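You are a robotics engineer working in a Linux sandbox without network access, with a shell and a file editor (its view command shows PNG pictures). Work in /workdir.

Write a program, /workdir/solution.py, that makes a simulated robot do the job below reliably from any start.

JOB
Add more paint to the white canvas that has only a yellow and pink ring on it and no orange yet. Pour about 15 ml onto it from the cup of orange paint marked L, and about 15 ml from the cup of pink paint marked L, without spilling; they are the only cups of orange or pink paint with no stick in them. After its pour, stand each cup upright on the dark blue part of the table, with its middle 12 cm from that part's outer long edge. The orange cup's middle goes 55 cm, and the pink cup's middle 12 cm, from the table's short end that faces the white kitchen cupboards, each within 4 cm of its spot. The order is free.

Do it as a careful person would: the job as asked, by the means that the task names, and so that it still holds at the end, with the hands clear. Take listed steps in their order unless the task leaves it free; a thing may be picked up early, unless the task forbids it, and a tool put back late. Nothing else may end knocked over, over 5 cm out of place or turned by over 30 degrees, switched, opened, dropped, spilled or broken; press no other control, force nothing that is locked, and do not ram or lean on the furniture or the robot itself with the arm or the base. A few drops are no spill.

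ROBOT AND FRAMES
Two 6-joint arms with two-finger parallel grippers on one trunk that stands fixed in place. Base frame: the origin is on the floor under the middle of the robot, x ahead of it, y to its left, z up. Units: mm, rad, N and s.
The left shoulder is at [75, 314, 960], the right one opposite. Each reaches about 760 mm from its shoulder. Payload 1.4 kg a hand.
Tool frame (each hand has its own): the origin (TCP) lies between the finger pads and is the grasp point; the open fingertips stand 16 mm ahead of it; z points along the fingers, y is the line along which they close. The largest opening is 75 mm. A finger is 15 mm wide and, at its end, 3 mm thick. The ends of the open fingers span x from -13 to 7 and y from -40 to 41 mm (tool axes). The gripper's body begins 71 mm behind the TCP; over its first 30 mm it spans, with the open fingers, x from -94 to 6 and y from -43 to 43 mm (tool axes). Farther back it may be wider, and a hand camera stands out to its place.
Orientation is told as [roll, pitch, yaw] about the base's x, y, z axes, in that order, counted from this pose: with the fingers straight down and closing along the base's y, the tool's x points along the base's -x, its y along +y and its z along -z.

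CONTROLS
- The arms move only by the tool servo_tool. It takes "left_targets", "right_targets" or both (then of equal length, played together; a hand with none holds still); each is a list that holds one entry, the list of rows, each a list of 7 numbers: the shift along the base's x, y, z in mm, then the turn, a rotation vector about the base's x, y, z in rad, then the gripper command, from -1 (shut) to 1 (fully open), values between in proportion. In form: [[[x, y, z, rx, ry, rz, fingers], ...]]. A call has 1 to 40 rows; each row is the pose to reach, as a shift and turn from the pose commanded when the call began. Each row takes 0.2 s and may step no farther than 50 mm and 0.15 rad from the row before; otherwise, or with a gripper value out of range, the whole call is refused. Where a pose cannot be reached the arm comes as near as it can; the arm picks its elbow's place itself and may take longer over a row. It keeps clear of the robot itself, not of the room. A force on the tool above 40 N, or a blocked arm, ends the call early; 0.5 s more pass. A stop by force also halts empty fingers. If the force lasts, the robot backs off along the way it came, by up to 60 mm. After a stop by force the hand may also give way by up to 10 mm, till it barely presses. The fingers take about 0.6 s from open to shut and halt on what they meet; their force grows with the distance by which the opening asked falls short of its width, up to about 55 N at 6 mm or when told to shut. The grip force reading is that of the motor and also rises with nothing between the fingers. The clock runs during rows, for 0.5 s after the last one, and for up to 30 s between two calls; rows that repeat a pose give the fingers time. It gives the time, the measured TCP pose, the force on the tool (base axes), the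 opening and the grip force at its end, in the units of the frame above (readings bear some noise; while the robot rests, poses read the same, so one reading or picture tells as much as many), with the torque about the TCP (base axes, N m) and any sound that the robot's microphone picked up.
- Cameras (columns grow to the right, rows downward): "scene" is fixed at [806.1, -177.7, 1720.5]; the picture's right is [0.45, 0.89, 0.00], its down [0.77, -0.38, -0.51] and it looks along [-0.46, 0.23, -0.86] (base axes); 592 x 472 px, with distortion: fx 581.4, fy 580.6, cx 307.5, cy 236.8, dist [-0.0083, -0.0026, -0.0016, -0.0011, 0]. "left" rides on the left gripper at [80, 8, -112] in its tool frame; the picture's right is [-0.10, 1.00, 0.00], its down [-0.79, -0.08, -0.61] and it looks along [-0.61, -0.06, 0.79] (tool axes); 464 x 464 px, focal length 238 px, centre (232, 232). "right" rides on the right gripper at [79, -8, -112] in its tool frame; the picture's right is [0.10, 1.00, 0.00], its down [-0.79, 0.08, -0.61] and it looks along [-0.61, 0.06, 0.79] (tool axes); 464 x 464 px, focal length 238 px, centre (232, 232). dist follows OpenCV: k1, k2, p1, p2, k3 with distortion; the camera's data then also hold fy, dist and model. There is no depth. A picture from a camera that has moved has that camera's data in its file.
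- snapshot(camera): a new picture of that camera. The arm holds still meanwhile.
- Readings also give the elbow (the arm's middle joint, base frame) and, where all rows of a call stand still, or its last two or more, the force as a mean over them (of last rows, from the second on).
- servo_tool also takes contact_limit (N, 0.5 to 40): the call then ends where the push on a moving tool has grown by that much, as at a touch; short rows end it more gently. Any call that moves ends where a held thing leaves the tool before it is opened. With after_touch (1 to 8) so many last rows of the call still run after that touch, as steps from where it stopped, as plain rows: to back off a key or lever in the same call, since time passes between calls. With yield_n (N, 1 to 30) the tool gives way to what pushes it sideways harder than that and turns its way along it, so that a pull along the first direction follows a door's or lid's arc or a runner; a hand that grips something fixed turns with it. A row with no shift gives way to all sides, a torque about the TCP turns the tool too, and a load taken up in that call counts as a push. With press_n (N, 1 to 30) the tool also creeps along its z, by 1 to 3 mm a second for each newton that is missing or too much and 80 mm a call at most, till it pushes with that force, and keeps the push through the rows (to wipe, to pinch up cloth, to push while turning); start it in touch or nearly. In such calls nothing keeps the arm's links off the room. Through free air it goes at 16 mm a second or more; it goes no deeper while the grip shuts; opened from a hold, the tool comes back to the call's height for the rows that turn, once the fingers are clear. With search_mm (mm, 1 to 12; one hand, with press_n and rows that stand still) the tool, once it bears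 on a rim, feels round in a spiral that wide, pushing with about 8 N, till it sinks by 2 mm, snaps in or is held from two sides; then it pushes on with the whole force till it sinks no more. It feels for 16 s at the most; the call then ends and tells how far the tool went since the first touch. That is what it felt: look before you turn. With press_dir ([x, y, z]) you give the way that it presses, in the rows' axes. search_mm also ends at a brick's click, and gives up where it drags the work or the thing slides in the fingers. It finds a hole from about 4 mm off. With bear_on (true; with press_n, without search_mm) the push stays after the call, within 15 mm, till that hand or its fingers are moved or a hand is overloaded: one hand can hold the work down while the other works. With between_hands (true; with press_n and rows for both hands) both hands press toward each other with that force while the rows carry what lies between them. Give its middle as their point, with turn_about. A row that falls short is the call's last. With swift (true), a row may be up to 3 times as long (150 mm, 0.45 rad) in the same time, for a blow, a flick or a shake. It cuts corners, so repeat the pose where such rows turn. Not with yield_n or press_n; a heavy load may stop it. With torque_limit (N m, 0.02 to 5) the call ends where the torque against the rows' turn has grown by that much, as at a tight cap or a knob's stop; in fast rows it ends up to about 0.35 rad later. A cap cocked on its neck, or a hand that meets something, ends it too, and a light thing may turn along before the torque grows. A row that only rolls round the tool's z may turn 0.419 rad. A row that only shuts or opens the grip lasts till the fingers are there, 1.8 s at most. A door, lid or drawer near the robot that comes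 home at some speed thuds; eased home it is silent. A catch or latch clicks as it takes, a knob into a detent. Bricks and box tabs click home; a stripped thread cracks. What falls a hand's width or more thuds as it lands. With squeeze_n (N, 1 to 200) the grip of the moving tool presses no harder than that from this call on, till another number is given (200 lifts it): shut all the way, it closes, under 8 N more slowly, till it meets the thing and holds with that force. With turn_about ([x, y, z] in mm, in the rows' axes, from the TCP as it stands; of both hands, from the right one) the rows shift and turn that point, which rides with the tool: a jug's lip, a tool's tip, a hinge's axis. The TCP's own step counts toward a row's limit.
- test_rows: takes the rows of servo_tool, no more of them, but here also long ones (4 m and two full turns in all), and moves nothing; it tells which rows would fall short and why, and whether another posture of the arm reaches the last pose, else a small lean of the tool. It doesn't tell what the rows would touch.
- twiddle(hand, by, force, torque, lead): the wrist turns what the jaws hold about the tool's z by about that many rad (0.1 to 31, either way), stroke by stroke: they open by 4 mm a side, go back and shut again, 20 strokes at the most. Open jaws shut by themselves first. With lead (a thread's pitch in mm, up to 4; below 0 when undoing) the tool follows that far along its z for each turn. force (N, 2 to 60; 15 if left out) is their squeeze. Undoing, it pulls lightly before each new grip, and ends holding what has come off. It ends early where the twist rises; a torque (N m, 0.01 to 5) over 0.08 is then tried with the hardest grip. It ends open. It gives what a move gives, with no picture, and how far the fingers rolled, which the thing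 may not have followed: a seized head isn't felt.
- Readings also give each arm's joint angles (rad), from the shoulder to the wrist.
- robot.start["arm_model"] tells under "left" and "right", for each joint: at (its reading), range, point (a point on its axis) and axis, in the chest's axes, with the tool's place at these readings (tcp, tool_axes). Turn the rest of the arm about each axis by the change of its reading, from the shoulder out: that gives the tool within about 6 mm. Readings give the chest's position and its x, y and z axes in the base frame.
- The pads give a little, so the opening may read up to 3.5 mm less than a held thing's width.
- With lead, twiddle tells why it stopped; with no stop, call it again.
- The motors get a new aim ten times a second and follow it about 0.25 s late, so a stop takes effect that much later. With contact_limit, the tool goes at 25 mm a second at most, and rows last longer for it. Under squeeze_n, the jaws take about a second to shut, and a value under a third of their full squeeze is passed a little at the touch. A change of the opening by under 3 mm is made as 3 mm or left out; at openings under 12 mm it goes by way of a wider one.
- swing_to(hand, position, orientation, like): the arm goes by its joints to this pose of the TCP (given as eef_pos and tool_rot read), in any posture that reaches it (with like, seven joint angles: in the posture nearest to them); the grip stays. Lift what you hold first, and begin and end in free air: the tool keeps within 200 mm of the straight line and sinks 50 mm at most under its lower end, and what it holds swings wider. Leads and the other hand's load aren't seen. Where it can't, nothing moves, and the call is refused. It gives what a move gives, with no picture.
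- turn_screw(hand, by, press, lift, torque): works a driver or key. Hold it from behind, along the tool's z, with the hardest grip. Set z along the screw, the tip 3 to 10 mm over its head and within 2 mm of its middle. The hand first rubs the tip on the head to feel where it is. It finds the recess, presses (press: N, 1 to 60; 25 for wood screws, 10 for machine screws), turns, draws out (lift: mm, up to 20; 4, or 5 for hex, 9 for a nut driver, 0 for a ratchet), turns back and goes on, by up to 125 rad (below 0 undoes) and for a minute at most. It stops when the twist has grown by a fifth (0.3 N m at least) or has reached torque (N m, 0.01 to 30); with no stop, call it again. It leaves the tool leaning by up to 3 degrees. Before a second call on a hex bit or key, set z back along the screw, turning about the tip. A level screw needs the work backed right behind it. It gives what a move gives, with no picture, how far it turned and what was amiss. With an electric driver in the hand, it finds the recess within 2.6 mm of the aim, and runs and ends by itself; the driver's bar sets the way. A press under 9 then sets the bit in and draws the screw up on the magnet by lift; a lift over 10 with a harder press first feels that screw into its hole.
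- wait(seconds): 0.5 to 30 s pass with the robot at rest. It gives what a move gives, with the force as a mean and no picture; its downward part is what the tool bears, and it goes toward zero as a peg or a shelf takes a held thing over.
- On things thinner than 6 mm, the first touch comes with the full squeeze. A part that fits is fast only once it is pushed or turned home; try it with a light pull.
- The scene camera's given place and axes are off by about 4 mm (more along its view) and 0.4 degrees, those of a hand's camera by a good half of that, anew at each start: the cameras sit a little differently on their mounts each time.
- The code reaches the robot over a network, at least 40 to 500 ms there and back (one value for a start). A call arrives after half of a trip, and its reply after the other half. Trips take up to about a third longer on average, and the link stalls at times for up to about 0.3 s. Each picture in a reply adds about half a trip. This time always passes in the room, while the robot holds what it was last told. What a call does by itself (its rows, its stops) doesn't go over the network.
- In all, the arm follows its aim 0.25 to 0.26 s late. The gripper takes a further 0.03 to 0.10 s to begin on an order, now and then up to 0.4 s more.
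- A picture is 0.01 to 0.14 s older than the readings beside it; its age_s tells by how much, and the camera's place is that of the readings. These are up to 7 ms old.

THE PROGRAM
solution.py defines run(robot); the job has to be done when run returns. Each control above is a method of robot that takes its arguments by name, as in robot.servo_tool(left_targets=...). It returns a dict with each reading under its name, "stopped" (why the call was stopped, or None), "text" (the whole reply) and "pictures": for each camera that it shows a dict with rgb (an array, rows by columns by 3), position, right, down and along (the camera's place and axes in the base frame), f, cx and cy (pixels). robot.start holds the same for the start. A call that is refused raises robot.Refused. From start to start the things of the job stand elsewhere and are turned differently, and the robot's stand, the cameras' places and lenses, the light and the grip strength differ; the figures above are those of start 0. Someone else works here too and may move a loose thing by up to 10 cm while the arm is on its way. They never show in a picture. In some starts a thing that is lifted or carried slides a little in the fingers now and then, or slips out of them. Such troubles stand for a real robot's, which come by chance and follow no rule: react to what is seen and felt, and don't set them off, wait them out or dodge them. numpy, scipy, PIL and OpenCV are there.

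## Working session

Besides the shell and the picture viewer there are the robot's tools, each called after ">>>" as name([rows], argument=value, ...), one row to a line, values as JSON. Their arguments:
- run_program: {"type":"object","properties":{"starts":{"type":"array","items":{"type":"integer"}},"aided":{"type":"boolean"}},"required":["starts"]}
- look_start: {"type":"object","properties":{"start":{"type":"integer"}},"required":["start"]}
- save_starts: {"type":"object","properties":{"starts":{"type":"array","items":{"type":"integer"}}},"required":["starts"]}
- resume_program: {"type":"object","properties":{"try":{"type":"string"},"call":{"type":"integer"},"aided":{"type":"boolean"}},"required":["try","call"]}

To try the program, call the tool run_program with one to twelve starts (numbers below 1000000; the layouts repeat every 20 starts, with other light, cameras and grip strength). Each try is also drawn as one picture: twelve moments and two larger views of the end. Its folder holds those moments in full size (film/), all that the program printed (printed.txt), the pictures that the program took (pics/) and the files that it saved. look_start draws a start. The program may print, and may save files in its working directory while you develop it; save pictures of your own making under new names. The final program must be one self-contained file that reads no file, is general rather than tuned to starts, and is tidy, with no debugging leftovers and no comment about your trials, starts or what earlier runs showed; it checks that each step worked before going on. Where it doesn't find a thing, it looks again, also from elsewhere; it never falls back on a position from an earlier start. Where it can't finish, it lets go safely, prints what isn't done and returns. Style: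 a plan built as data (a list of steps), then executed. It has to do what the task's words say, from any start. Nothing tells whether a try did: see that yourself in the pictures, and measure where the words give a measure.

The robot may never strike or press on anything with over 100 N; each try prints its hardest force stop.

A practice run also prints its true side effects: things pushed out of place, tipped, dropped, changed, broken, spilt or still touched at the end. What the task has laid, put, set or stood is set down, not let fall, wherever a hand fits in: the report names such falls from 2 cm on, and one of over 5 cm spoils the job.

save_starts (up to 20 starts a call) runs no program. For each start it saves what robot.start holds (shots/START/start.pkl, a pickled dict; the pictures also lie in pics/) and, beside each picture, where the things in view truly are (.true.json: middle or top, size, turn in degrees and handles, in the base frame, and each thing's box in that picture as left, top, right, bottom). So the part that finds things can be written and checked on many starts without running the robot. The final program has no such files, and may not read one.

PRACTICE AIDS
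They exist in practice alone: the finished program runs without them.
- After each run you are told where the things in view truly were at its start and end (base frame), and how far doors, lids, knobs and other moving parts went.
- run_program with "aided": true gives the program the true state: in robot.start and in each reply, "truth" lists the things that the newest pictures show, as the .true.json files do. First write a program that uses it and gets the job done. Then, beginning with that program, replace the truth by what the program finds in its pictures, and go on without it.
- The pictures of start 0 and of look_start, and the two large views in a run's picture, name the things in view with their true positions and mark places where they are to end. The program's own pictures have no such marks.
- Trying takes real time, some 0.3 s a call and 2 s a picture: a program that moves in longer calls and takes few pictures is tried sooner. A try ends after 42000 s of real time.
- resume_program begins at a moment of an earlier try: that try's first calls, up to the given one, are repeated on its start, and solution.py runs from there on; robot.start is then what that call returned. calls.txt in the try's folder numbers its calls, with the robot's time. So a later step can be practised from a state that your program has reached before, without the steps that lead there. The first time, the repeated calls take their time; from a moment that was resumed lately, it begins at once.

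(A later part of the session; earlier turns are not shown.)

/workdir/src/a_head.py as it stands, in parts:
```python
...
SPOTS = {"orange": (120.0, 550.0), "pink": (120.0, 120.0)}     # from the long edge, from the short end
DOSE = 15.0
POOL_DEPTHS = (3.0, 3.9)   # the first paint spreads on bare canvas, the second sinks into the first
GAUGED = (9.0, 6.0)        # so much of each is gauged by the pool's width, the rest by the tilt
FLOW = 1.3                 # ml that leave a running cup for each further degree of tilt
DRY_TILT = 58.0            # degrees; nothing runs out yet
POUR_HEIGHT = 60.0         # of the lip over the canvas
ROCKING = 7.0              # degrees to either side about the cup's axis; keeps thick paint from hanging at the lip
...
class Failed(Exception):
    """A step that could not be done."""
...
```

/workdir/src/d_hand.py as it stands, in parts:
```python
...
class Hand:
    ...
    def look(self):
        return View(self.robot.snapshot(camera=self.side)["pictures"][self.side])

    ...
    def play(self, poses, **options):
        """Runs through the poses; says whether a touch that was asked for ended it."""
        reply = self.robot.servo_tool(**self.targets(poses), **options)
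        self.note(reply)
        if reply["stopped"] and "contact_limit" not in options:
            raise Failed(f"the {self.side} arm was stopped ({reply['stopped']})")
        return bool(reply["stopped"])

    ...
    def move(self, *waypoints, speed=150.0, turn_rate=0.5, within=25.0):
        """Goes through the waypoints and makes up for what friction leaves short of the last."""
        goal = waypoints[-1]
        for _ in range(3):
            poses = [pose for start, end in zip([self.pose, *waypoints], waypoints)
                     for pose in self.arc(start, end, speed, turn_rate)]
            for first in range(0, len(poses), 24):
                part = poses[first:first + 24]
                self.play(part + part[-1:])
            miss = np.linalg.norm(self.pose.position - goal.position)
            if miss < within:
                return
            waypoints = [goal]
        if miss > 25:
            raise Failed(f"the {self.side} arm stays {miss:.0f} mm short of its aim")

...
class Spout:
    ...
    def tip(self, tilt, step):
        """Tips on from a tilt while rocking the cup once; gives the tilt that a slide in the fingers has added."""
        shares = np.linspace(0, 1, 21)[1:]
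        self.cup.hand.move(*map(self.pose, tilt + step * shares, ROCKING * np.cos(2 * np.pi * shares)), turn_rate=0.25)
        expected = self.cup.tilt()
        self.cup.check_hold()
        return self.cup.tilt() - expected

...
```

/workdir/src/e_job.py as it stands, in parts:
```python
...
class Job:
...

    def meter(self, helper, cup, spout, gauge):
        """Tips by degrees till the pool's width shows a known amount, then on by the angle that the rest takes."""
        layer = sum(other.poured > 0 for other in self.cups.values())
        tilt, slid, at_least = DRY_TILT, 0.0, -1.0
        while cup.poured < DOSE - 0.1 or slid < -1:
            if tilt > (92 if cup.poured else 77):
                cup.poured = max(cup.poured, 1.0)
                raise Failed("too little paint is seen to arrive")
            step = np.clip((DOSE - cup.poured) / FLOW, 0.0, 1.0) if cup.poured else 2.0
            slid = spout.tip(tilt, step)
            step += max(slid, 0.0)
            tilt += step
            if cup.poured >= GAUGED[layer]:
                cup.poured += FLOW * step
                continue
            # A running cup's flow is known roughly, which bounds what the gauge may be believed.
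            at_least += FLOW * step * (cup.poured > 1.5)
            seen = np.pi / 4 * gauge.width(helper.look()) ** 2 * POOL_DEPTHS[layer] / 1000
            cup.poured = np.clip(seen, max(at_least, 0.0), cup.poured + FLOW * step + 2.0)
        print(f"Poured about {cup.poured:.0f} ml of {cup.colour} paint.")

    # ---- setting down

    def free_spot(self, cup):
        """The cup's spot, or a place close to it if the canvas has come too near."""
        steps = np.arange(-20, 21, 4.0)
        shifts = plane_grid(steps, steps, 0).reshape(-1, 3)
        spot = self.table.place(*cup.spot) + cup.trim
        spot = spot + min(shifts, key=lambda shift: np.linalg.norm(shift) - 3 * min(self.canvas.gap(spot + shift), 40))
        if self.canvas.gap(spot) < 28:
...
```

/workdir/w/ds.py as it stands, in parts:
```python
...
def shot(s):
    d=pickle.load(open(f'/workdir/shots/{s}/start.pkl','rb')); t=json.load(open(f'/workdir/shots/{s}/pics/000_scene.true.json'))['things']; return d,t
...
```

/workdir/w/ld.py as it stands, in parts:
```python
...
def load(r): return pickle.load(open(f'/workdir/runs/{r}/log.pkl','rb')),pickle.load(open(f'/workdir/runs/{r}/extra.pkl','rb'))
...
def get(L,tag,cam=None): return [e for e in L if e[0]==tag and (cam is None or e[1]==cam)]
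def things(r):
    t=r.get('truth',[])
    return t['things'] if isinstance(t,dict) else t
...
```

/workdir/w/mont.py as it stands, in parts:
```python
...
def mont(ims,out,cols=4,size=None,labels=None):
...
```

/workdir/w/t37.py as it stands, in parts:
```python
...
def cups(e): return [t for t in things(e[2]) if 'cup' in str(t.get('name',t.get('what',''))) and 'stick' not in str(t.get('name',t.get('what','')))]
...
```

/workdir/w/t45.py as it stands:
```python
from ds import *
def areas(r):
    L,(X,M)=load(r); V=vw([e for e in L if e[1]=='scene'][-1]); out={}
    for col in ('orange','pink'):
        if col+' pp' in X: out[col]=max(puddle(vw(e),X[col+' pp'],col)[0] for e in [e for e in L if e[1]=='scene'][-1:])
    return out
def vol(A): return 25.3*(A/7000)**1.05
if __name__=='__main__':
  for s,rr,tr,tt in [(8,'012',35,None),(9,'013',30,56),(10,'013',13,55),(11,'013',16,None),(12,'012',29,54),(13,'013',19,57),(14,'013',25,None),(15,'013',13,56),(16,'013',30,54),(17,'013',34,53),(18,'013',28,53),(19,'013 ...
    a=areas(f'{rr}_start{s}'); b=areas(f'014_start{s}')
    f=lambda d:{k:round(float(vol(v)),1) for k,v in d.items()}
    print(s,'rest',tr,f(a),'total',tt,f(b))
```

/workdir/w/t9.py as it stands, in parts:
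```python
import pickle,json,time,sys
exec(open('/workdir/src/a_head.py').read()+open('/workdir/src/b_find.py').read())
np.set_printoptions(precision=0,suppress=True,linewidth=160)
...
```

```bash
cd /workdir/w; python3 - <<'E'
from ds import *
L,(X,M)=load('022_start19')
k=[i for i,(t,m) in enumerate(M) if 'tip_back' in t][0]
for j in (3,6,9,12):
    m=M[k+j][1]; print([l for l in m['text'].split('\n') if not l.startswith(('left_','right_','chest','time'))],[x for x in m if not x.startswith(('left_','right_'))])
d,_=shot(19); print(np.array(d['arm_model']['right']['range'])*100)
import collections
C=collections.Counter()
for r in sorted(os.listdir('/workdir/runs')):
    if r[:3] in('013','014','020','022') and os.path.exists(f'/workdir/runs/{r}/extra.pkl'):
        X,M=pickle.load(open(f'/workdir/runs/{r}/extra.pkl','rb'))
        for t,m in M:
            for l in m['text'].split('\n'):
                if l and not l.startswith(('left_','right_','chest','time','pictures')): C[(r,t.split('/')[-1],l[:170])]+=1
for k,v in list(C.items())[:40]: print(v,k)
print(len(C))
E
```

```text
['right hand out of reach, approached as far as the arm can: row 1 (row 1: joint 4 at its end (1 is at the shoulder); short by 7.0 mm and 0.0 rad)', "right joints allow a turn about the tool's z of: [0.0, -0.349]"] ['stopped', 'text', 'time', 'right hand out of reach, approached as far as the arm can', "right joints allow a turn about the tool's z of", 'chest position', 'chest axes']
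['right hand out of reach, approached as far as the arm can: row 1 (row 1: joint 4 at its end (1 is at the shoulder); short by 5.0 mm and 0.0 rad)', "right joints allow a turn about the tool's z of: [0.0, -0.349]"] ['stopped', 'text', 'time', 'right hand out of reach, approached as far as the arm can', "right joints allow a turn about the tool's z of", 'chest position', 'chest axes']
['right hand out of reach, approached as far as the arm can: row 1 (row 1: joint 4 at its end (1 is at the shoulder); short by 7.0 mm and 0.0 rad)', "right joints allow a turn about the tool's z of: [0.0, -0.349]"] ['stopped', 'text', 'time', 'right hand out of reach, approached as far as the arm can', "right joints allow a turn about the tool's z of", 'chest position', 'chest axes']
["right joints allow a turn about the tool's z of: [2.618, -1.745]"] ['stopped', 'text', 'time', "right joints allow a turn about the tool's z of", 'chest position', 'chest axes']
[[-258.3  301.9]
 [-153.6  205.9]
 [   0.     0. ]
 [   3.5  305.4]
 [-153.6  153.6]
 [   3.5  310.7]
 [-205.9  205.9]]
1 ('013_start10', 'withdraw', "left joints allow a turn about the tool's z of: [2.269, -2.269]")
1 ('013_start10', 'withdraw', "right joints allow a turn about the tool's z of: [2.269, -2.269]")
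1 ('013_start10', 'inspect', "left joints allow a turn about the tool's z of: [2.094, -2.094]")
4 ('013_start10', 'orange pick_up', "left joints allow a turn about the tool's z of: [2.094, -2.094]")
1 ('013_start10', 'pour', "left joints allow a turn about the tool's z of: [3.316, -0.873]")
1 ('013_start10', 'pour', "left joints allow a turn about the tool's z of: [3.491, -0.698]")
3 ('013_start10', 'take_aim', "left joints allow a turn about the tool's z of: [3.491, -0.698]")
1 ('013_start10', 'set_watch', "right joints allow a turn about the tool's z of: [3.84, -0.349]")
1 ('013_start10', 'set_watch', "left joints allow a turn about the tool's z of: [3.491, -0.698]")
22 ('013_start10', 'meter', "left joints allow a turn about the tool's z of: [3.491, -0.698]")
1 ('013_start10', 'tip_back', "left joints allow a turn about the tool's z of: [3.316, -0.698]")
1 ('013_start10', 'tip_back', "left joints allow a turn about the tool's z of: [2.094, -2.094]")
1 ('013_start10', 'pour', "right joints allow a turn about the tool's z of: [2.269, -2.269]")
1 ('013_start10', 'dump', "left joints allow a turn about the tool's z of: [3.142, -1.047]")
5 ('013_start10', 'dump', "left joints allow a turn about the tool's z of: [3.491, -0.698]")
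1 ('013_start10', 'dump', "left joints allow a turn about the tool's z of: [2.094, -2.094]")
5 ('013_start10', 'set_down', "left joints allow a turn about the tool's z of: [2.094, -2.094]")
1 ('013_start10', 'set_down', "left joints allow a turn about the tool's z of: [2.094, -2.269]")
3 ('013_start10', 'outlooks', "left joints allow a turn about the tool's z of: [2.269, -2.094]")
2 ('013_start10', 'pink recover', "left joints allow a turn about the tool's z of: [2.269, -2.269]")
1 ('013_start10', 'pink recover', "left joints allow a turn about the tool's z of: [2.269, -2.094]")
1 ('013_start11', 'withdraw', "left joints allow a turn about the tool's z of: [2.269, -2.269]")
1 ('013_start11', 'withdraw', "right joints allow a turn about the tool's z of: [2.269, -2.269]")
2 ('013_start11', 'inspect', "left joints allow a turn about the tool's z of: [2.094, -2.094]")
2 ('013_start11', 'inspect', "left joints allow a turn about the tool's z of: [1.571, -2.443]")
1 ('013_start11', 'inspect', "left joints allow a turn about the tool's z of: [0.0, -1.571]")
2 ('013_start11', 'pink recover', "left joints allow a turn about the tool's z of: [2.269, -2.094]")
2 ('013_start11', 'outlooks', "left joints allow a turn about the tool's z of: [2.269, -2.094]")
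1 ('013_start11', 'pink recover', "left joints allow a turn about the tool's z of: [2.269, -2.269]")
1 ('013_start11', 'outlooks', "left joints allow a turn about the tool's z of: [1.92, -2.443]")
1 ('013_start11', 'outlooks', "left joints allow a turn about the tool's z of: [2.269, -2.269]")
1 ('013_start11', 'outlooks', "right joints allow a turn about the tool's z of: [2.094, -2.269]")
1 ('013_start11', 'inspect', "left joints allow a turn about the tool's z of: [2.443, -1.571]")
1 ('013_start11', 'pink recover', "right joints allow a turn about the tool's z of: [2.094, -2.269]")
1 ('013_start11', 'inspect', "right joints allow a turn about the tool's z of: [2.094, -2.094]")
7 ('013_start11', 'pink pick_up', "right joints allow a turn about the tool's z of: [2.094, -2.094]")
1 ('013_start11', 'pour', "right joints allow a turn about the tool's z of: [0.873, -3.316]")
1 ('013_start11', 'pour', "right joints allow a turn about the tool's z of: [0.698, -3.491]")
4 ('013_start11', 'take_aim', "right joints allow a turn about the tool's z of: [0.698, -3.491]")
1 ('013_start11', 'set_watch', "left joints allow a turn about the tool's z of: [0.349, -3.84]")
1009
```

```bash
cd /workdir/w; cat > t64.py <<'E'
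from ds import *
import collections,sys
C=collections.Counter()
for r in sorted(os.listdir('/workdir/runs')):
    if r[:3] in sys.argv[1:] and os.path.exists(f'/workdir/runs/{r}/extra.pkl'):
        X,M=pickle.load(open(f'/workdir/runs/{r}/extra.pkl','rb'))
        for t,m in M:
            for l in m['text'].split('\n'):
                if l and not l.startswith(('left_','right_','chest','time','pictures')) and 'joints allow' not in l: C[(r,t[-22:],l.replace('out of reach, approached as far as the arm can','OOR').replace('(1 is at the shoulder)','')[:130])]+=1
for k,v in list(C.items())[:25]: print(v,*k)
print(len(C))
E
python3 t64.py 020 022; python3 - <<'E'
import sys; sys.path.insert(0,'/workdir/w')
from ds import *
for r in sorted(os.listdir('/workdir/runs')):
    if r[:3] in('020','022'):
        L,_=load(r); out=[]
        for e in L:
            if e[0].endswith('set_watch'): out.append(np.array(e[3][e[1]+'_joint angles'])[[3,4,5,6]].round(2).tolist())
        print(r,out)
E
```

```text
1 020_start12 orange stand/set_down stopped in row 13 (left hand): the force on the tool changed by as much as was asked; the commanded pose now lies on the row's lin
1 020_start12 pink stand/set_down stopped in row 9 (right hand): the force on the tool changed by as much as was asked; the commanded pose now lies on the row's lin
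1 020_start16 orange stand/set_down stopped in row 12 (left hand): the force on the tool changed by as much as was asked; the commanded pose now lies on the row's lin
1 020_start16 pink pour/pour left hand OOR: row 1 (row 1: joint 4 at its end ; short by 7.0 mm and 0.0 rad)
1 020_start16 pink stand/set_down stopped in row 13 (right hand): the force on the tool changed by as much as was asked; the commanded pose now lies on the row's li
1 020_start17 pink stand/set_down stopped in row 12 (right hand): the force on the tool changed by as much as was asked; the commanded pose now lies on the row's li
1 020_start18 orange stand/set_down stopped in row 14 (left hand): the force on the tool changed by as much as was asked; the commanded pose now lies on the row's lin
1 020_start18 pink stand/set_down stopped in row 13 (right hand): the force on the tool changed by as much as was asked; the commanded pose now lies on the row's li
1 020_start19 orange stand/set_down stopped in row 14 (left hand): the force on the tool changed by as much as was asked; the commanded pose now lies on the row's lin
1 020_start19 pick_up/locate/inspect left hand OOR: row 1 (row 1: the arm can't take that pose from this posture; short by 11.0 mm and 0.0 rad)
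1 020_start19 pick_up/locate/inspect right hand OOR: row 1 (row 1: the arm can't take that pose from this posture; short by 7.0 mm and 0.0 rad)
1 022_start10 orange pour/dump the left forearm leant on something, up to 5 N
1 022_start10 orange stand/set_down stopped in row 14 (left hand): the force on the tool changed by as much as was asked; the commanded pose now lies on the row's lin
1 022_start12 orange stand/set_down stopped in row 13 (left hand): the force on the tool changed by as much as was asked; the commanded pose now lies on the row's lin
1 022_start12 pink stand/set_down stopped in row 8 (right hand): the force on the tool changed by as much as was asked; the commanded pose now lies on the row's lin
1 022_start15 orange stand/set_down stopped in row 9 (left hand): the force on the tool changed by as much as was asked; the commanded pose now lies on the row's line
1 022_start15 pink stand/set_down stopped in row 6 (right hand): the force on the tool changed by as much as was asked; the commanded pose now lies on the row's lin
1 022_start19 orange pour/pour right hand OOR: row 1 (row 1: joint 4 at its end ; short by 7.0 mm and 0.0 rad)
1 022_start19 pink recover right hand OOR: row 1 (row 1: joint 4 at its end ; short by 5.0 mm and 0.0 rad)
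1 022_start19 pink recover right hand OOR: row 1 (row 1: joint 4 at its end ; short by 7.0 mm and 0.0 rad)
1 022_start19 orange stand/set_down stopped in row 13 (left hand): the force on the tool changed by as much as was asked; the commanded pose now lies on the row's lin
1 022_start19 pink stand/set_down stopped in row 11 (right hand): the force on the tool changed by as much as was asked; the commanded pose now lies on the row's li
22
020_start10 [[1.16, 1.4, 0.98, -1.58], [1.35, 1.32, 0.98, -1.58]]
020_start12 [[1.42, 1.2, 0.98, -1.39], [1.81, 1.18, 0.98, -1.52]]
020_start16 [[1.22, 1.3, 0.98, -1.44], [0.9, 1.53, 0.98, -1.65]]
020_start17 [[1.11, 1.5, 0.98, -1.73], [0.74, 1.46, 0.99, -1.41]]
020_start18 [[0.82, 1.49, 0.98, -1.51], [0.87, 1.46, 0.98, -1.51]]
020_start19 [[0.86, 1.5, 0.98, -1.56]]
022_start10 [[1.15, 1.39, 0.98, -1.57], [1.3, 1.35, 0.98, -1.6]]
022_start12 [[1.41, 1.2, 0.99, -1.38], [1.81, 1.18, 0.98, -1.52]]
022_start15 [[1.5, 1.17, 0.99, -1.38], [1.77, 1.16, 0.99, -1.48]]
022_start19 [[0.86, 1.5, 0.98, -1.56], [1.34, 1.38, 0.98, -1.66]]
```

```bash
cd /workdir/w; python3 - <<'E'
from ds import *
L,(X,M)=load('022_start10')
k=[i for i,(t,m) in enumerate(M) if 'leant' in m['text']][0]
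for t,m in M[k-2:k+3]:
    print('%-18s %.1f'%(t[-18:],m['time']),np.array(m['left_eef_pos']).round(),'elbow',np.array(m['left_elbow']).round(),np.array(m['left_joint angles'])*100,'leant' in m['text'])
print(X['orange pp'])
E
cat > t65.py <<'E'
exec(open('t45.py').read().split("if __name__")[0])
import sys
TOT={8:(np.nan,31.2),9:(27.3,30.2),10:(29.5,27.3),11:(np.nan,26.3),12:(29.4,26.9),13:(28,30.7),14:(np.nan,27.5),15:(28.4,29.0),16:(28.7,26.6),17:(27.9,27.2),18:(26.9,26.9),19:(28.0,31.6)}
for r in sorted(os.listdir('/workdir/runs')):
    if r[:3] in sys.argv[1:]:
        s=int(r.split('start')[1]); a=areas(r); L,(X,M)=load(r); out=[]
        for k,col in enumerate(SPOTS):
            tl=[x['tilt'] for e in L if e[0].startswith(col) and 'meter' in e[0] for x in things(e[2]) if x['name']=='paint cup' and x['tilt']>30]
            rest=vol(a[col]) if col in a else np.nan; tot=TOT.get(s,(np.nan,)*2)[k]
            out.append('%s rest %.1f poured %.1f | max tilt %.0f -> %.1f'%(col[0],rest,tot-rest,max(tl,default=0),tot-(14.6-1.25*(max(tl,default=0)-77))))
        print(r,'  ;  '.join(out))
E
python3 t65.py 022
```

```text
orange pour/dump   210.6 [470. 394. 898.] elbow [ 272.  455. 1064.] [-63.2 116.4   0.  118.3 153.2  14.7  18. ] False
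orange pour/dump   236.4 [470. 395. 898.] elbow [ 272.  455. 1064.] [-63.2 116.6   0.  118.  153.6  14.5  17.8] False
orange pour/dump   240.8 [473. 357. 898.] elbow [ 195.  357. 1192.] [-40.1  50.1   0.  166.9  76.6 110.  103.3] True
orange pour/dump   243.6 [474. 357. 898.] elbow [ 195.  357. 1192.] [-40.1  50.1   0.  166.9  76.6 110.  103.3] False
orange pour/dump   248.3 [441. 374. 908.] elbow [ 134.  313. 1218.] [-17.8  21.1   0.  191.1  53.6 158.   -8. ] False
[480. 390. 800.]
022_start10 o rest 7.3 poured 22.2 | max tilt 76 -> 13.7  ;  p rest 10.7 poured 16.6 | max tilt 79 -> 15.2
022_start12 o rest 14.7 poured 14.7 | max tilt 76 -> 13.5  ;  p rest 8.0 poured 18.9 | max tilt 82 -> 18.5
022_start15 o rest 12.0 poured 16.4 | max tilt 77 -> 13.8  ;  p rest 14.0 poured 15.0 | max tilt 77 -> 14.4
022_start19 o rest nan poured nan | max tilt 77 -> 13.4  ;  p rest 15.4 poured 16.2 | max tilt 77 -> 17.0
```

View /workdir/runs/022_start10/film.png

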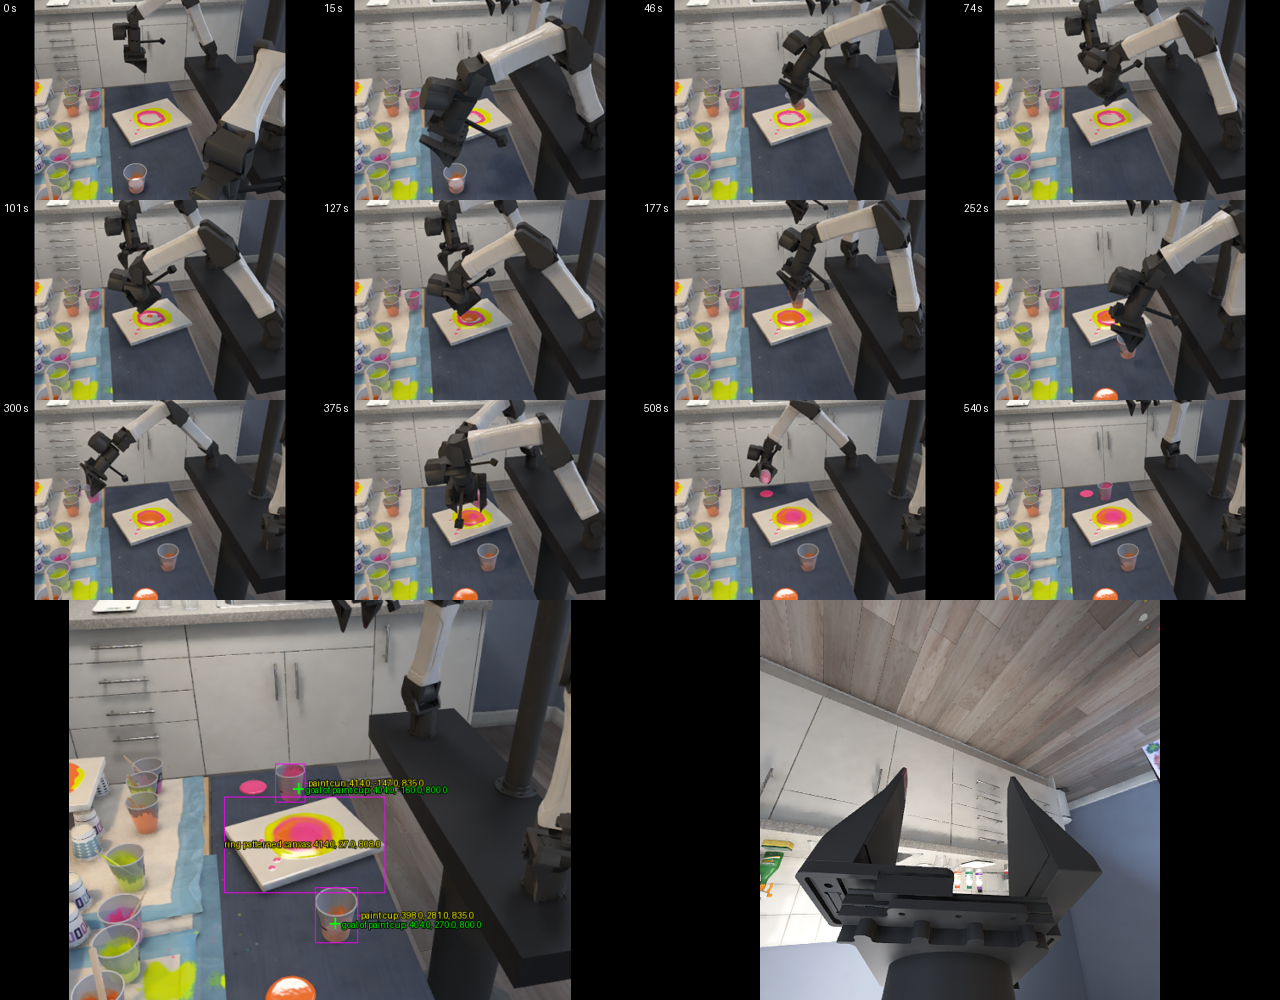

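```bash
cd /workdir/w; cat > t66.py <<'E'
from ds import *
import sys
def frames(r,col):
    L,(X,M)=load(r); es=[e for e in L if e[0].startswith(col) and 'meter' in e[0]]
    side=es[0][1]; return L,X,M,[e for e in es if e[1]==side],[e for e in es if e[1]!=side],side
def crop(e,g,half=70):
    u=g[0][100,120].astype(int); im=cv2.copyMakeBorder(img(e),100,100,100,100,0); return im[100+u[1]-half+22:100+u[1]+half+22,100+u[0]-half:100+u[0]+half][::-1,::-1].copy()
def series(r,col):
    L,X,M,own,hel,side=frames(r,col); T=X[col+' steps']; out=[]
    for t,e in zip(T,own):
        tl=[x['tilt'] for x in things(e[2]) if x['name']=='paint cup' and x['tilt']>30]; out.append((t[0],tl[0] if tl else np.nan,t[3],t[1]))
    J=np.array([m[side+'_joint angles'] for t,m in M if t.startswith(col) and 'meter' in t])
    return np.array(out),J
if __name__=='__main__':
    for r in sorted(os.listdir('/workdir/runs')):
        if r[:3] in sys.argv[1:]:
            for col in SPOTS:
                S,J=series(r,col); k=max(np.argmax(S[:,2]>14)-1,0)
                print(r[9:],col[0],'plan %.0f-%.1f'%(S[k,0],S[-1,0]),' '.join('%.0f:%.0f'%(t,w) for _,t,w,_ in S[k:]),'| j4 %.2f j5 %.2f'%(np.abs(J[:,4]).max(),J[:,5].min()))
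E
python3 t66.py 022; python3 - <<'E'
import sys; sys.path.insert(0,'/workdir/w')
exec(open('/workdir/w/t66.py').read().split("if __name__")[0])
I=[];B=[]
for r,c in (('022_start12','pink'),('022_start15','pink'),('022_start10','pink')):
    L,X,M,own,hel,side=frames(r,c); g=X[c+' gauge']; n=len(hel); k=int(np.argmax(np.array(g[3])>14))
    for j in (k,k+2,k+4,k+6,k+8,n-1): I.append(crop(hel[j],g)); B.append('%s %.0f'%(r[9:],g[3][j]))
    I.append(img(own[-1])[60:360,80:380][::-1,::-1].copy()); B.append('own')
mont(I,'/workdir/w/o.png',7,(280,280),B)
E
```

```text
10 o plan 66-76.6 66:0 68:19 69:36 70:49 71:55 72:62 73:64 74:67 75:69 76:72 76:74 | j4 0.76 j5 0.62
10 p plan 67-78.9 67:0 69:24 70:32 71:38 72:44 73:48 74:50 75:52 76:54 74:55 78:56 79:57 79:59 | j4 0.86 j5 0.92
12 o plan 64-75.5 65:0 67:19 68:33 69:42 70:50 71:56 72:62 73:67 74:70 75:74 76:77 76:80 | j4 0.45 j5 1.00
12 p plan 70-82.7 68:0 70:24 71:32 72:36 73:41 75:45 76:49 76:52 78:54 79:57 80:58 81:59 82:60 | j4 0.84 j5 0.89
15 o plan 70-80.6 66:0 68:28 70:42 70:50 71:56 72:62 73:66 74:70 75:74 76:77 77:81 | j4 0.46 j5 0.92
15 p plan 68-80.7 66:0 68:27 69:36 70:47 72:52 73:58 74:62 75:65 76:66 76:67 77:68 | j4 0.81 j5 0.92
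19 o plan 70-80.3 67:0 69:35 70:48 70:54 72:59 72:64 74:68 75:71 76:75 77:77 | j4 0.49 j5 0.93
19 p plan 66-77.9 65:0 67:18 68:30 68:37 70:43 71:49 72:54 73:59 74:62 75:66 76:68 77:70 | j4 0.96 j5 1.01
```

View /workdir/w/o.png

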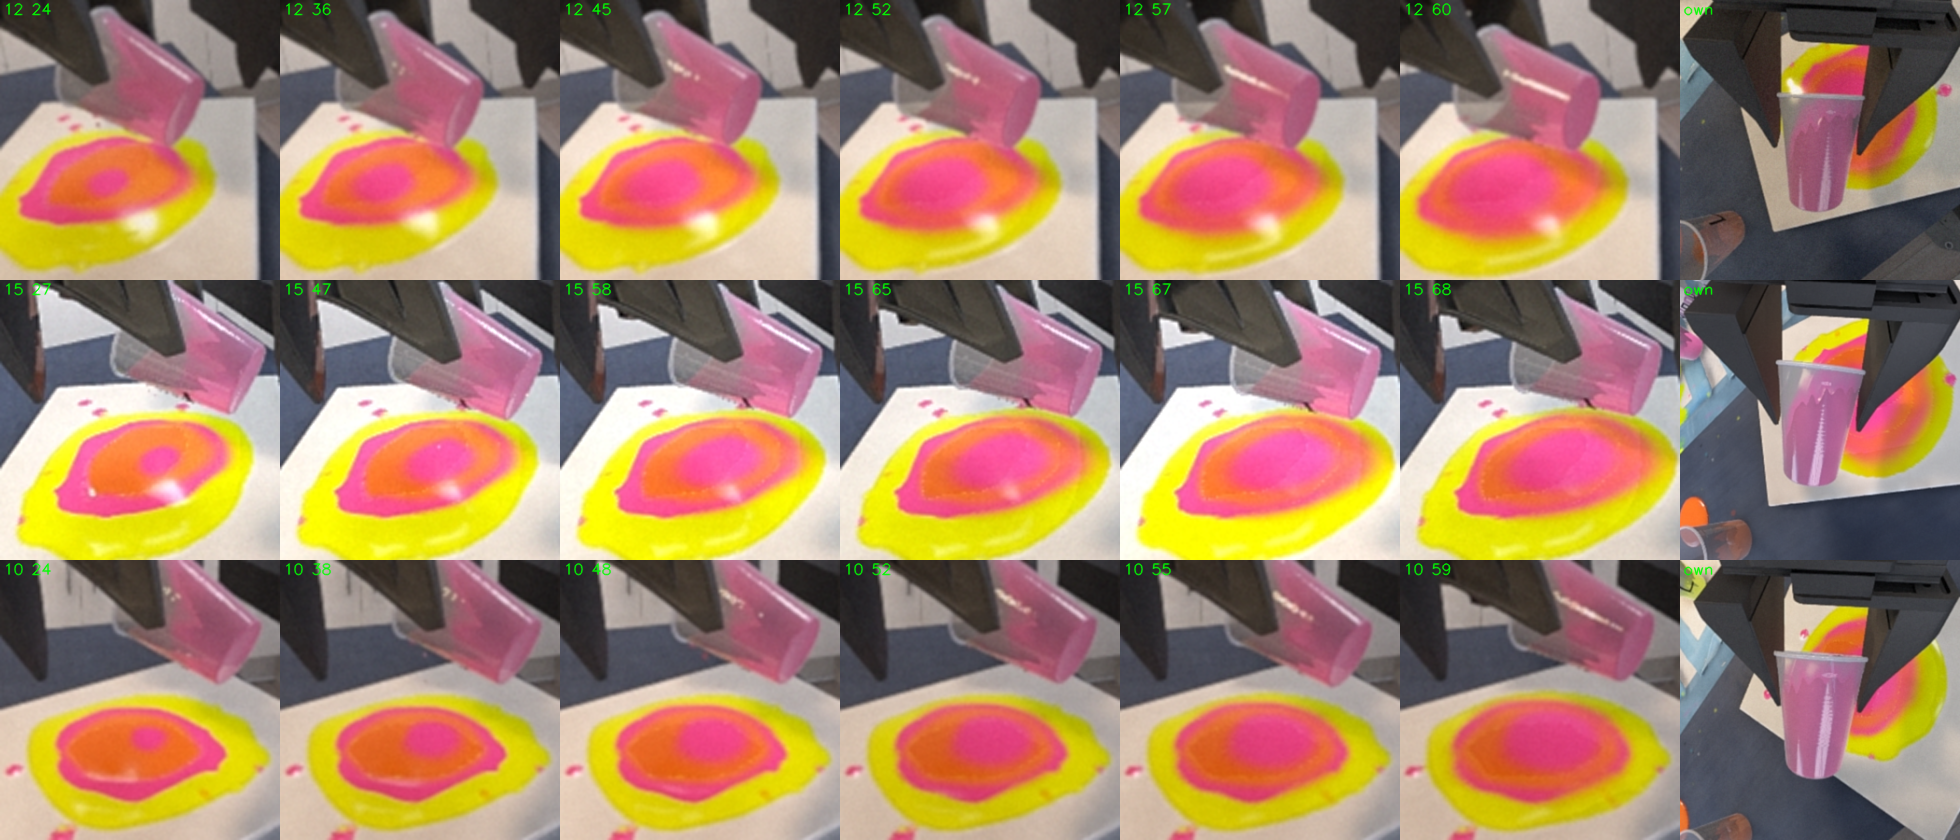

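```bash
cd /workdir && python3 - <<'E'
p='src/a_head.py'; s=open(p).read()
a,b=s.index("POOL_DEPTHS ="),s.index("POUR_HEIGHT =")
s=s[:a]+'''FLOW = 1.25                # ml that leave a running cup for each further degree of tilt
ON_ITS_WAY = 3.0           # ml that the tilt has freed but that haven't reached the pool yet
POOL_DEPTHS = (2.35, 3.3)  # the first paint spreads on bare canvas, the second sinks into the first
DRY_TILT = 58.0            # degrees; nothing runs out yet
BLIND_TILT = 78.0          # degrees; the cup is tipped no further unless paint is seen to arrive
'''+s[b:]
open(p,'w').write(s)

p='src/e_job.py'; s=open(p).read()
a,b=s.index("    def meter("),s.index("    # ---- setting down")
s=s[:a]+'''    def meter(self, helper, cup, spout, gauge):
        """Tips till the growing pool has told at which tilt the flow began, then on to the tilt that gives the dose."""
        depth = POOL_DEPTHS[sum(other.poured > 0 for other in self.cups.values())]
        tilt, last_tilt, slid = DRY_TILT, BLIND_TILT, 0.0
        width, counted, onsets = 0.0, 22.0, []
        while tilt < last_tilt - 0.1 or slid < -1:
            step = np.clip(last_tilt - tilt, 0.0, 1.0 if width else 2.0)
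            slid = spout.tip(tilt, step)
            tilt += step + max(slid, 0.0)
            if len(onsets) < 3:
                width = gauge.width(helper.look())
            if width > counted + 2:
                counted = width
                onsets.append(tilt - (ON_ITS_WAY + np.pi / 4 * width ** 2 * depth / 1000) / FLOW)
                full = np.median(onsets) + DOSE / FLOW
                last_tilt = full if len(onsets) == 3 else max(last_tilt, full)
            if onsets:
                cup.poured = FLOW * (tilt - np.median(onsets))
        if len(onsets) < 3:
            cup.poured = max(cup.poured, 1.0)
            raise Failed("too little paint is seen to arrive")
        print(f"Poured about {cup.poured:.0f} ml of {cup.colour} paint.")

'''+s[b:]
open(p,'w').write(s)

p='src/d_hand.py'; s=open(p).read()
s=s.replace('''        """Runs through the poses; says whether a touch that was asked for ended it."""''','''        """Runs through the poses; says whether all of them were within reach."""''')
s=s.replace('''        return bool(reply["stopped"])''','''        return "out of reach" not in reply["text"]''')
s=s.replace('''                self.play(part + part[-1:])
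''','''                if not self.play(part + part[-1:]):
                    break
''')
open(p,'w').write(s)
E
sed -n '/def play/,/def grip/p' src/d_hand.py; w/build.sh w/lab5.py w/flag.py; python3 -c "import ast;ast.parse(open('solution.py').read())"
```

```text
    def play(self, poses, **options):
        """Runs through the poses; says whether all of them were within reach."""
        reply = self.robot.servo_tool(**self.targets(poses), **options)
        self.note(reply)
        if reply["stopped"] and "contact_limit" not in options:
            raise Failed(f"the {self.side} arm was stopped ({reply['stopped']})")
        return "out of reach" not in reply["text"]

    def arc(self, start, end, speed, turn_rate):
        """A pose for each row of the way between two poses, going round the shoulder."""
        ends = [(self.radius(p), self.bearing(p), p[2]) for p in (start.position, end.position)]
        spin = rotvec_of(end.rotation @ start.rotation.T)
        seconds = max(np.linalg.norm(end.position - start.position) / speed, np.linalg.norm(spin) / turn_rate, 0.01)
        count = int(np.ceil(seconds / 0.2))
        return [Pose(self.pivot + radius * heading(bearing) + z * UP, turn(spin * k / count) @ start.rotation)
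                for k, (radius, bearing, z) in enumerate(np.linspace(*ends, count + 1))][1:]

    def move(self, *waypoints, speed=150.0, turn_rate=0.5, within=25.0):
        """Goes through the waypoints and makes up for what friction leaves short of the last."""
        goal = waypoints[-1]
        for _ in range(3):
            poses = [pose for start, end in zip([self.pose, *waypoints], waypoints)
                     for pose in self.arc(start, end, speed, turn_rate)]
            for first in range(0, len(poses), 24):
                part = poses[first:first + 24]
                if not self.play(part + part[-1:]):
                    break
            miss = np.linalg.norm(self.pose.position - goal.position)
            if miss < within:
                return
            waypoints = [goal]
        if miss > 25:
            raise Failed(f"the {self.side} arm stays {miss:.0f} mm short of its aim")

    def grip(self, fingers, **options):
```

>>> run_program(starts=[9,13,16,17,18,19,8,14], aided=true)

```text
start 9: the program ran to its end; ended at 527 s after 205 calls; force stops 0; side effects: spilled 28 ml or g; something was spilt; picture: runs/023_start9/film.png
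truly, at the start (base frame, mm): paint cup middle [477.0, 257.0, 835.0], turned 67.0 degrees; ring patterned canvas middle [434.0, 23.0, 808.0], turned 172.0 degrees; paint cup middle [576.0, -222.0, 835.0], turned -153.0 degrees; paint cup middle [722.0, -278.0, 837.0], turned -90.0 degrees; paint cup middle [728.0, -213.0, 837.0], turned -90.0 degrees; paint cup middle [728.0, 441.0, 837.0], turned -90.0 degrees; pink-tipped cup-p stirring stick middle [740.0, 428.0, 856.0], turned 132.0 degrees; paint cup middle [720.0, -127.0, 837.0], turned -90.0 degrees; orange-tipped cup-a stirring stick middle [725.0, -111.0, 856.0], turned -108.0 degrees; yellow-tipped cup-p stirring stick middle [744.0, 499.0, 854.0], turned 36.0 degrees; paint cup middle [756.0, 508.0, 837.0], turned -90.0 degrees; paint cup middle [732.0, 50.0, 837.0], turned -90.0 degrees; yellow-tipped cup-l stirring stick middle [744.0, 58.0, 854.0], turned -147.0 degrees; paper cup middle [814.0, 159.0, 831.0], turned -75.0 degrees
truly, at the end (base frame, mm): paint cup middle [408.0, 220.0, 835.0], turned 60.0 degrees; ring patterned canvas middle [434.0, 23.0, 808.0], turned 172.0 degrees; paint cup middle [405.0, -205.0, 835.0], turned -145.0 degrees
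Poured about 15 ml of orange paint.
24 42 51 57 63 67 70 72 74 to 75.9 trim [ 5.1 -5.3]
Poured about 15 ml of pink paint.
22 34 40 46 51 55 60(-0.1) 63 66 68 to 74.3 trim [ 9.  -0.8]
The orange cup stands 4 mm from its spot.
The pink cup stands 7 mm from its spot.
The job is done.

start 13: the program ran to its end; ended at 353 s after 173 calls; force stops 0; side effects: spilled 15 ml or g; something was spilt; picture: runs/023_start13/film.png
truly, at the start (base frame, mm): paint cup middle [421.0, 277.0, 835.0], turned -70.0 degrees; ring patterned canvas middle [382.0, -9.0, 808.0], turned -5.0 degrees; paint cup middle [529.0, -243.0, 835.0], turned -163.0 degrees; paint cup middle [672.0, -278.0, 837.0], turned -90.0 degrees; pink-tipped cup-a stirring stick middle [686.0, -275.0, 854.0], turned -168.0 degrees; paint cup middle [678.0, -213.0, 837.0], turned -90.0 degrees; yellow-tipped cup-a stirring stick middle [685.0, -198.0, 856.0], turned -114.0 degrees; paint cup middle [670.0, -127.0, 837.0], turned -90.0 degrees; orange-tipped cup-a stirring stick middle [675.0, -111.0, 856.0], turned -108.0 degrees; paint cup middle [678.0, 441.0, 837.0], turned -90.0 degrees; paper cup middle [794.0, -301.0, 831.0], turned -90.0 degrees; paint cup middle [681.0, 339.0, 837.0], turned -90.0 degrees; paper cup middle [782.0, -128.0, 831.0], turned -80.0 degrees; orange-tipped cup-g stirring stick middle [684.0, 323.0, 856.0], turned 99.0 degrees; paper cup middle [775.0, -63.0, 831.0], turned -90.0 degrees
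truly, at the end (base frame, mm): paint cup middle [359.0, 228.0, 835.0], turned -112.0 degrees; ring patterned canvas middle [382.0, -9.0, 808.0], turned -5.0 degrees; paint cup middle [360.0, -210.0, 835.0], turned -124.0 degrees
Trying to pour the orange paint: the ring isn't seen under the cup
Trying to pour the orange paint: the ring isn't seen under the cup
Trying to pour the orange paint: the ring isn't seen under the cup
Trying to pour the orange paint: the ring isn't seen under the cup
Poured about 15 ml of pink paint.
0(-0.9) 0(+0.2) 24 42 54 55 55 55 55 55 55 to 76.2 trim [14.2  1.4]
The orange cup stands 8 mm from its spot.
The pink cup stands 4 mm from its spot.
Not done: pour the orange paint.

start 16: the program ran to its end; ended at 457 s after 209 calls; force stops 0; side effects: spilled 26 ml or g; something was spilt; picture: runs/023_start16/film.png
truly, at the start (base frame, mm): paint cup middle [574.0, 235.0, 835.0], turned -15.0 degrees; ring patterned canvas middle [451.0, -11.0, 808.0], turned 73.0 degrees; paint cup middle [542.0, -208.0, 835.0], turned -99.0 degrees; pink-tipped cup-g stirring stick middle [758.0, 189.0, 854.0], turned -12.0 degrees; paint cup middle [771.0, 253.0, 837.0], turned -90.0 degrees; paint cup middle [773.0, 186.0, 837.0], turned -90.0 degrees; paint cup middle [778.0, 441.0, 837.0], turned -90.0 degrees; paint cup middle [770.0, -127.0, 837.0], turned -90.0 degrees; orange-tipped cup-a stirring stick middle [775.0, -111.0, 856.0], turned -108.0 degrees; yellow-tipped cup-p stirring stick middle [794.0, 499.0, 854.0], turned 36.0 degrees
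truly, at the end (base frame, mm): paint cup middle [454.0, 218.0, 835.0], turned -20.0 degrees; ring patterned canvas middle [451.0, -11.0, 808.0], turned 73.0 degrees; paint cup middle [452.0, -209.0, 835.0], turned -93.0 degrees
Poured about 15 ml of orange paint.
0(+0.1) 24 41 51 58 63 67 69 72 74 to 75.8 trim [-2.8 -1.5]
Poured about 15 ml of pink paint.
24 35 42 47(-0.4) 52 57 60 64 66 to 78.0 trim [-1.7  8.6]
The orange cup stands 1 mm from its spot.
The pink cup stands 5 mm from its spot.
The job is done.

start 17: the program ran to its end; ended at 493 s after 206 calls; force stops 0; side effects: spilled 27 ml or g; something was spilt; picture: runs/023_start17/film.png
truly, at the start (base frame, mm): paint cup middle [476.0, 255.0, 835.0], turned -6.0 degrees; ring patterned canvas middle [450.0, -82.0, 808.0], turned 98.0 degrees; pouring table top [746.0, 234.0, 800.0], turned -90.0 degrees; paint cup middle [534.0, -298.0, 835.0], turned -152.0 degrees; paint cup middle [722.0, -328.0, 837.0], turned -90.0 degrees; paint cup middle [728.0, -263.0, 837.0], turned -90.0 degrees; pink-tipped cup-a stirring stick middle [736.0, -325.0, 854.0], turned -168.0 degrees; yellow-tipped cup-a stirring stick middle [735.0, -248.0, 856.0], turned -114.0 degrees; paint cup middle [731.0, 289.0, 837.0], turned -90.0 degrees; orange-tipped cup-g stirring stick middle [734.0, 273.0, 856.0], turned 99.0 degrees; paint cup middle [721.0, 203.0, 837.0], turned -90.0 degrees; paint cup middle [720.0, -177.0, 837.0], turned -90.0 degrees; paint cup middle [728.0, 391.0, 837.0], turned -90.0 degrees; pink-tipped cup-g stirring stick middle [708.0, 139.0, 854.0], turned -12.0 degrees; orange-tipped cup-a stirring stick middle [725.0, -161.0, 856.0], turned -108.0 degrees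; paint cup middle [723.0, 136.0, 837.0], turned -90.0 degrees
truly, at the end (base frame, mm): paint cup middle [406.0, 163.0, 835.0], turned -20.0 degrees; ring patterned canvas middle [450.0, -82.0, 808.0], turned 98.0 degrees; paint cup middle [407.0, -259.0, 835.0], turned -146.0 degrees
Poured about 15 ml of orange paint.
0(-0.4) 36 51 64 67 70 72 74 77 to 74.8 trim [ 9.6 -0.6]
Poured about 15 ml of pink paint.
0(-0.1) 15 22 30 36 42 47(+1.0) 50 52 54 55 to 75.9 trim [7.8 1.6]
The orange cup stands 7 mm from its spot.
The pink cup stands 3 mm from its spot.
The job is done.

start 18: the program ran to its end; ended at 482 s after 211 calls; force stops 0; side effects: spilled 26 ml or g; something was spilt; picture: runs/023_start18/film.png
truly, at the start (base frame, mm): paint cup middle [577.0, 285.0, 835.0], turned 96.0 degrees; ring patterned canvas middle [489.0, 5.0, 808.0], turned 90.0 degrees; pouring table top [796.0, 284.0, 800.0], turned -90.0 degrees; paint cup middle [557.0, -211.0, 835.0], turned 90.0 degrees; pink-tipped cup-g stirring stick middle [758.0, 189.0, 854.0], turned -12.0 degrees; paint cup middle [771.0, 253.0, 837.0], turned -90.0 degrees; orange-tipped cup-g stirring stick middle [784.0, 323.0, 856.0], turned 99.0 degrees; paint cup middle [781.0, 339.0, 837.0], turned -90.0 degrees; paint cup middle [778.0, -213.0, 837.0], turned -90.0 degrees; paint cup middle [773.0, 186.0, 837.0], turned -90.0 degrees; paint cup middle [770.0, -127.0, 837.0], turned -90.0 degrees; orange-tipped cup-a stirring stick middle [775.0, -111.0, 856.0], turned -108.0 degrees; yellow-tipped cup-p stirring stick middle [794.0, 499.0, 854.0], turned 36.0 degrees
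truly, at the end (base frame, mm): paint cup middle [456.0, 222.0, 835.0], turned 88.0 degrees; ring patterned canvas middle [489.0, 5.0, 808.0], turned 90.0 degrees; pouring table top [796.0, 284.0, 800.0], turned -90.0 degrees; paint cup middle [455.0, -212.0, 835.0], turned 90.0 degrees
Poured about 15 ml of orange paint.
0(+0.1) 24 40 50 59 64 68 70 73 75 to 78.1 trim [-2.5  0.9]
Poured about 15 ml of pink paint.
0(+3.3) 20 30 36 42 48 52 56 60 62(-1.2) 64 to 78.2 trim [ 0.2 -5.9]
The orange cup stands 5 mm from its spot.
The pink cup stands 1 mm from its spot.
The job is done.

start 19: the program ran to its end; ended at 571 s after 214 calls; force stops 0; side effects: spilled 29 ml or g; something was spilt; picture: runs/023_start19/film.png
truly, at the start (base frame, mm): paint cup middle [477.0, 308.0, 835.0], turned 12.0 degrees; ring patterned canvas middle [423.0, 56.0, 808.0], turned 97.0 degrees; paint cup middle [582.0, -193.0, 835.0], turned 93.0 degrees; paint cup middle [722.0, -228.0, 837.0], turned -90.0 degrees; pink-tipped cup-a stirring stick middle [736.0, -225.0, 854.0], turned -168.0 degrees; paint cup middle [728.0, -163.0, 837.0], turned -90.0 degrees; yellow-tipped cup-a stirring stick middle [735.0, -148.0, 856.0], turned -114.0 degrees; paint cup middle [720.0, -77.0, 837.0], turned -90.0 degrees; orange-tipped cup-a stirring stick middle [725.0, -61.0, 856.0], turned -108.0 degrees
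truly, at the end (base frame, mm): paint cup middle [410.0, 270.0, 835.0], turned 5.0 degrees; ring patterned canvas middle [423.0, 56.0, 808.0], turned 97.0 degrees; paint cup middle [410.0, -168.0, 835.0], turned 102.0 degrees
Poured about 15 ml of orange paint.
14 27 39 47 53 58 62(-0.4) 68 71 74 77 to 79.4 trim [ 6.6 -2.8]
Poured about 15 ml of pink paint.
18 30 40 44 48(+0.1) 52(-0.4) 57 62 66(+0.1) 68(-0.4) to 76.7 trim [1.8 2.4]
The orange cup stands 4 mm from its spot.
The pink cup stands 7 mm from its spot.
The job is done.

start 8: the program ran to its end; ended at 521 s after 212 calls; force stops 0; side effects: spilled 28 ml or g; something was spilt; picture: runs/023_start8/film.png
truly, at the start (base frame, mm): paint cup middle [496.0, 364.0, 835.0], turned -174.0 degrees; ring patterned canvas middle [396.0, 9.0, 809.0], turned -98.0 degrees; pouring table top [696.0, 334.0, 800.0], turned -90.0 degrees; paint cup middle [475.0, -218.0, 835.0], turned -175.0 degrees; paint cup middle [672.0, -228.0, 837.0], turned -90.0 degrees; paint cup middle [678.0, -163.0, 837.0], turned -90.0 degrees; yellow-tipped cup-a stirring stick middle [685.0, -148.0, 856.0], turned -114.0 degrees; paint cup middle [670.0, -77.0, 837.0], turned -90.0 degrees; orange-tipped cup-a stirring stick middle [675.0, -61.0, 856.0], turned -108.0 degrees; paint cup middle [678.0, 491.0, 837.0], turned -90.0 degrees; plastic tumbler middle [681.0, 710.0, 838.0], turned -90.0 degrees; paint cup middle [681.0, 389.0, 837.0], turned -90.0 degrees; orange-tipped cup-g stirring stick middle [684.0, 373.0, 856.0], turned 99.0 degrees; paper cup middle [782.0, -78.0, 831.0], turned -80.0 degrees
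truly, at the end (base frame, mm): paint cup middle [357.0, 269.0, 835.0], turned 121.0 degrees; ring patterned canvas middle [396.0, 9.0, 809.0], turned -98.0 degrees; pouring table top [696.0, 334.0, 800.0], turned -90.0 degrees; paint cup middle [364.0, -161.0, 835.0], turned -130.0 degrees
Poured about 15 ml of orange paint.
30 42 50 55 61 65 69 73 76 to 78.0 trim [-13.    0.3]
Poured about 15 ml of pink paint.
0(-0.2) 28(+0.5) 38(-0.2) 46 52 56 59 60(-0.3) 62(-0.2) 63 to 76.2 trim [-1.1  1.4]
The orange cup stands 2 mm from its spot.
The pink cup stands 7 mm from its spot.
The job is done.

start 14: the program ran to its end; ended at 473 s after 222 calls; force stops 0; side effects: spilled 25 ml or g; something was spilt; picture: runs/023_start14/film.png
truly, at the start (base frame, mm): paint cup middle [465.0, 279.0, 835.0], turned 112.0 degrees; ring patterned canvas middle [376.0, 20.0, 808.0], turned 88.0 degrees; paint cup middle [456.0, -205.0, 835.0], turned 72.0 degrees; paint cup middle [672.0, -278.0, 837.0], turned -90.0 degrees; pink-tipped cup-a stirring stick middle [686.0, -275.0, 854.0], turned -168.0 degrees; paint cup middle [678.0, -213.0, 837.0], turned -90.0 degrees; yellow-tipped cup-a stirring stick middle [685.0, -198.0, 856.0], turned -114.0 degrees; paint cup middle [670.0, -127.0, 837.0], turned -90.0 degrees; orange-tipped cup-a stirring stick middle [675.0, -111.0, 856.0], turned -108.0 degrees; plastic tumbler middle [681.0, 660.0, 838.0], turned -90.0 degrees; orange-tipped cup-p stirring stick middle [710.0, 587.0, 854.0], turned -150.0 degrees; paint cup middle [681.0, 339.0, 837.0], turned -90.0 degrees; orange-tipped cup-g stirring stick middle [684.0, 323.0, 856.0], turned 99.0 degrees; paper cup middle [782.0, -128.0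, 831.0], turned -80.0 degrees; paper cup middle [775.0, -63.0, 831.0], turned -90.0 degrees
truly, at the end (base frame, mm): paint cup middle [353.0, 226.0, 835.0], turned 71.0 degrees; ring patterned canvas middle [376.0, 20.0, 808.0], turned 88.0 degrees; paint cup middle [363.0, -213.0, 835.0], turned 104.0 degrees
Poured about 15 ml of orange paint.
0(-0.0) 23 40 48 51 55 58 61 63 65 67 to 80.2 trim [1.1 1.8]
Poured about 15 ml of pink paint.
0(+0.6) 26 37 44 50 54 56 59 60 62 to 78.3 trim [6.8 4.2]
The orange cup stands 11 mm from its spot.
The pink cup stands 5 mm from its spot.
The job is done.
```

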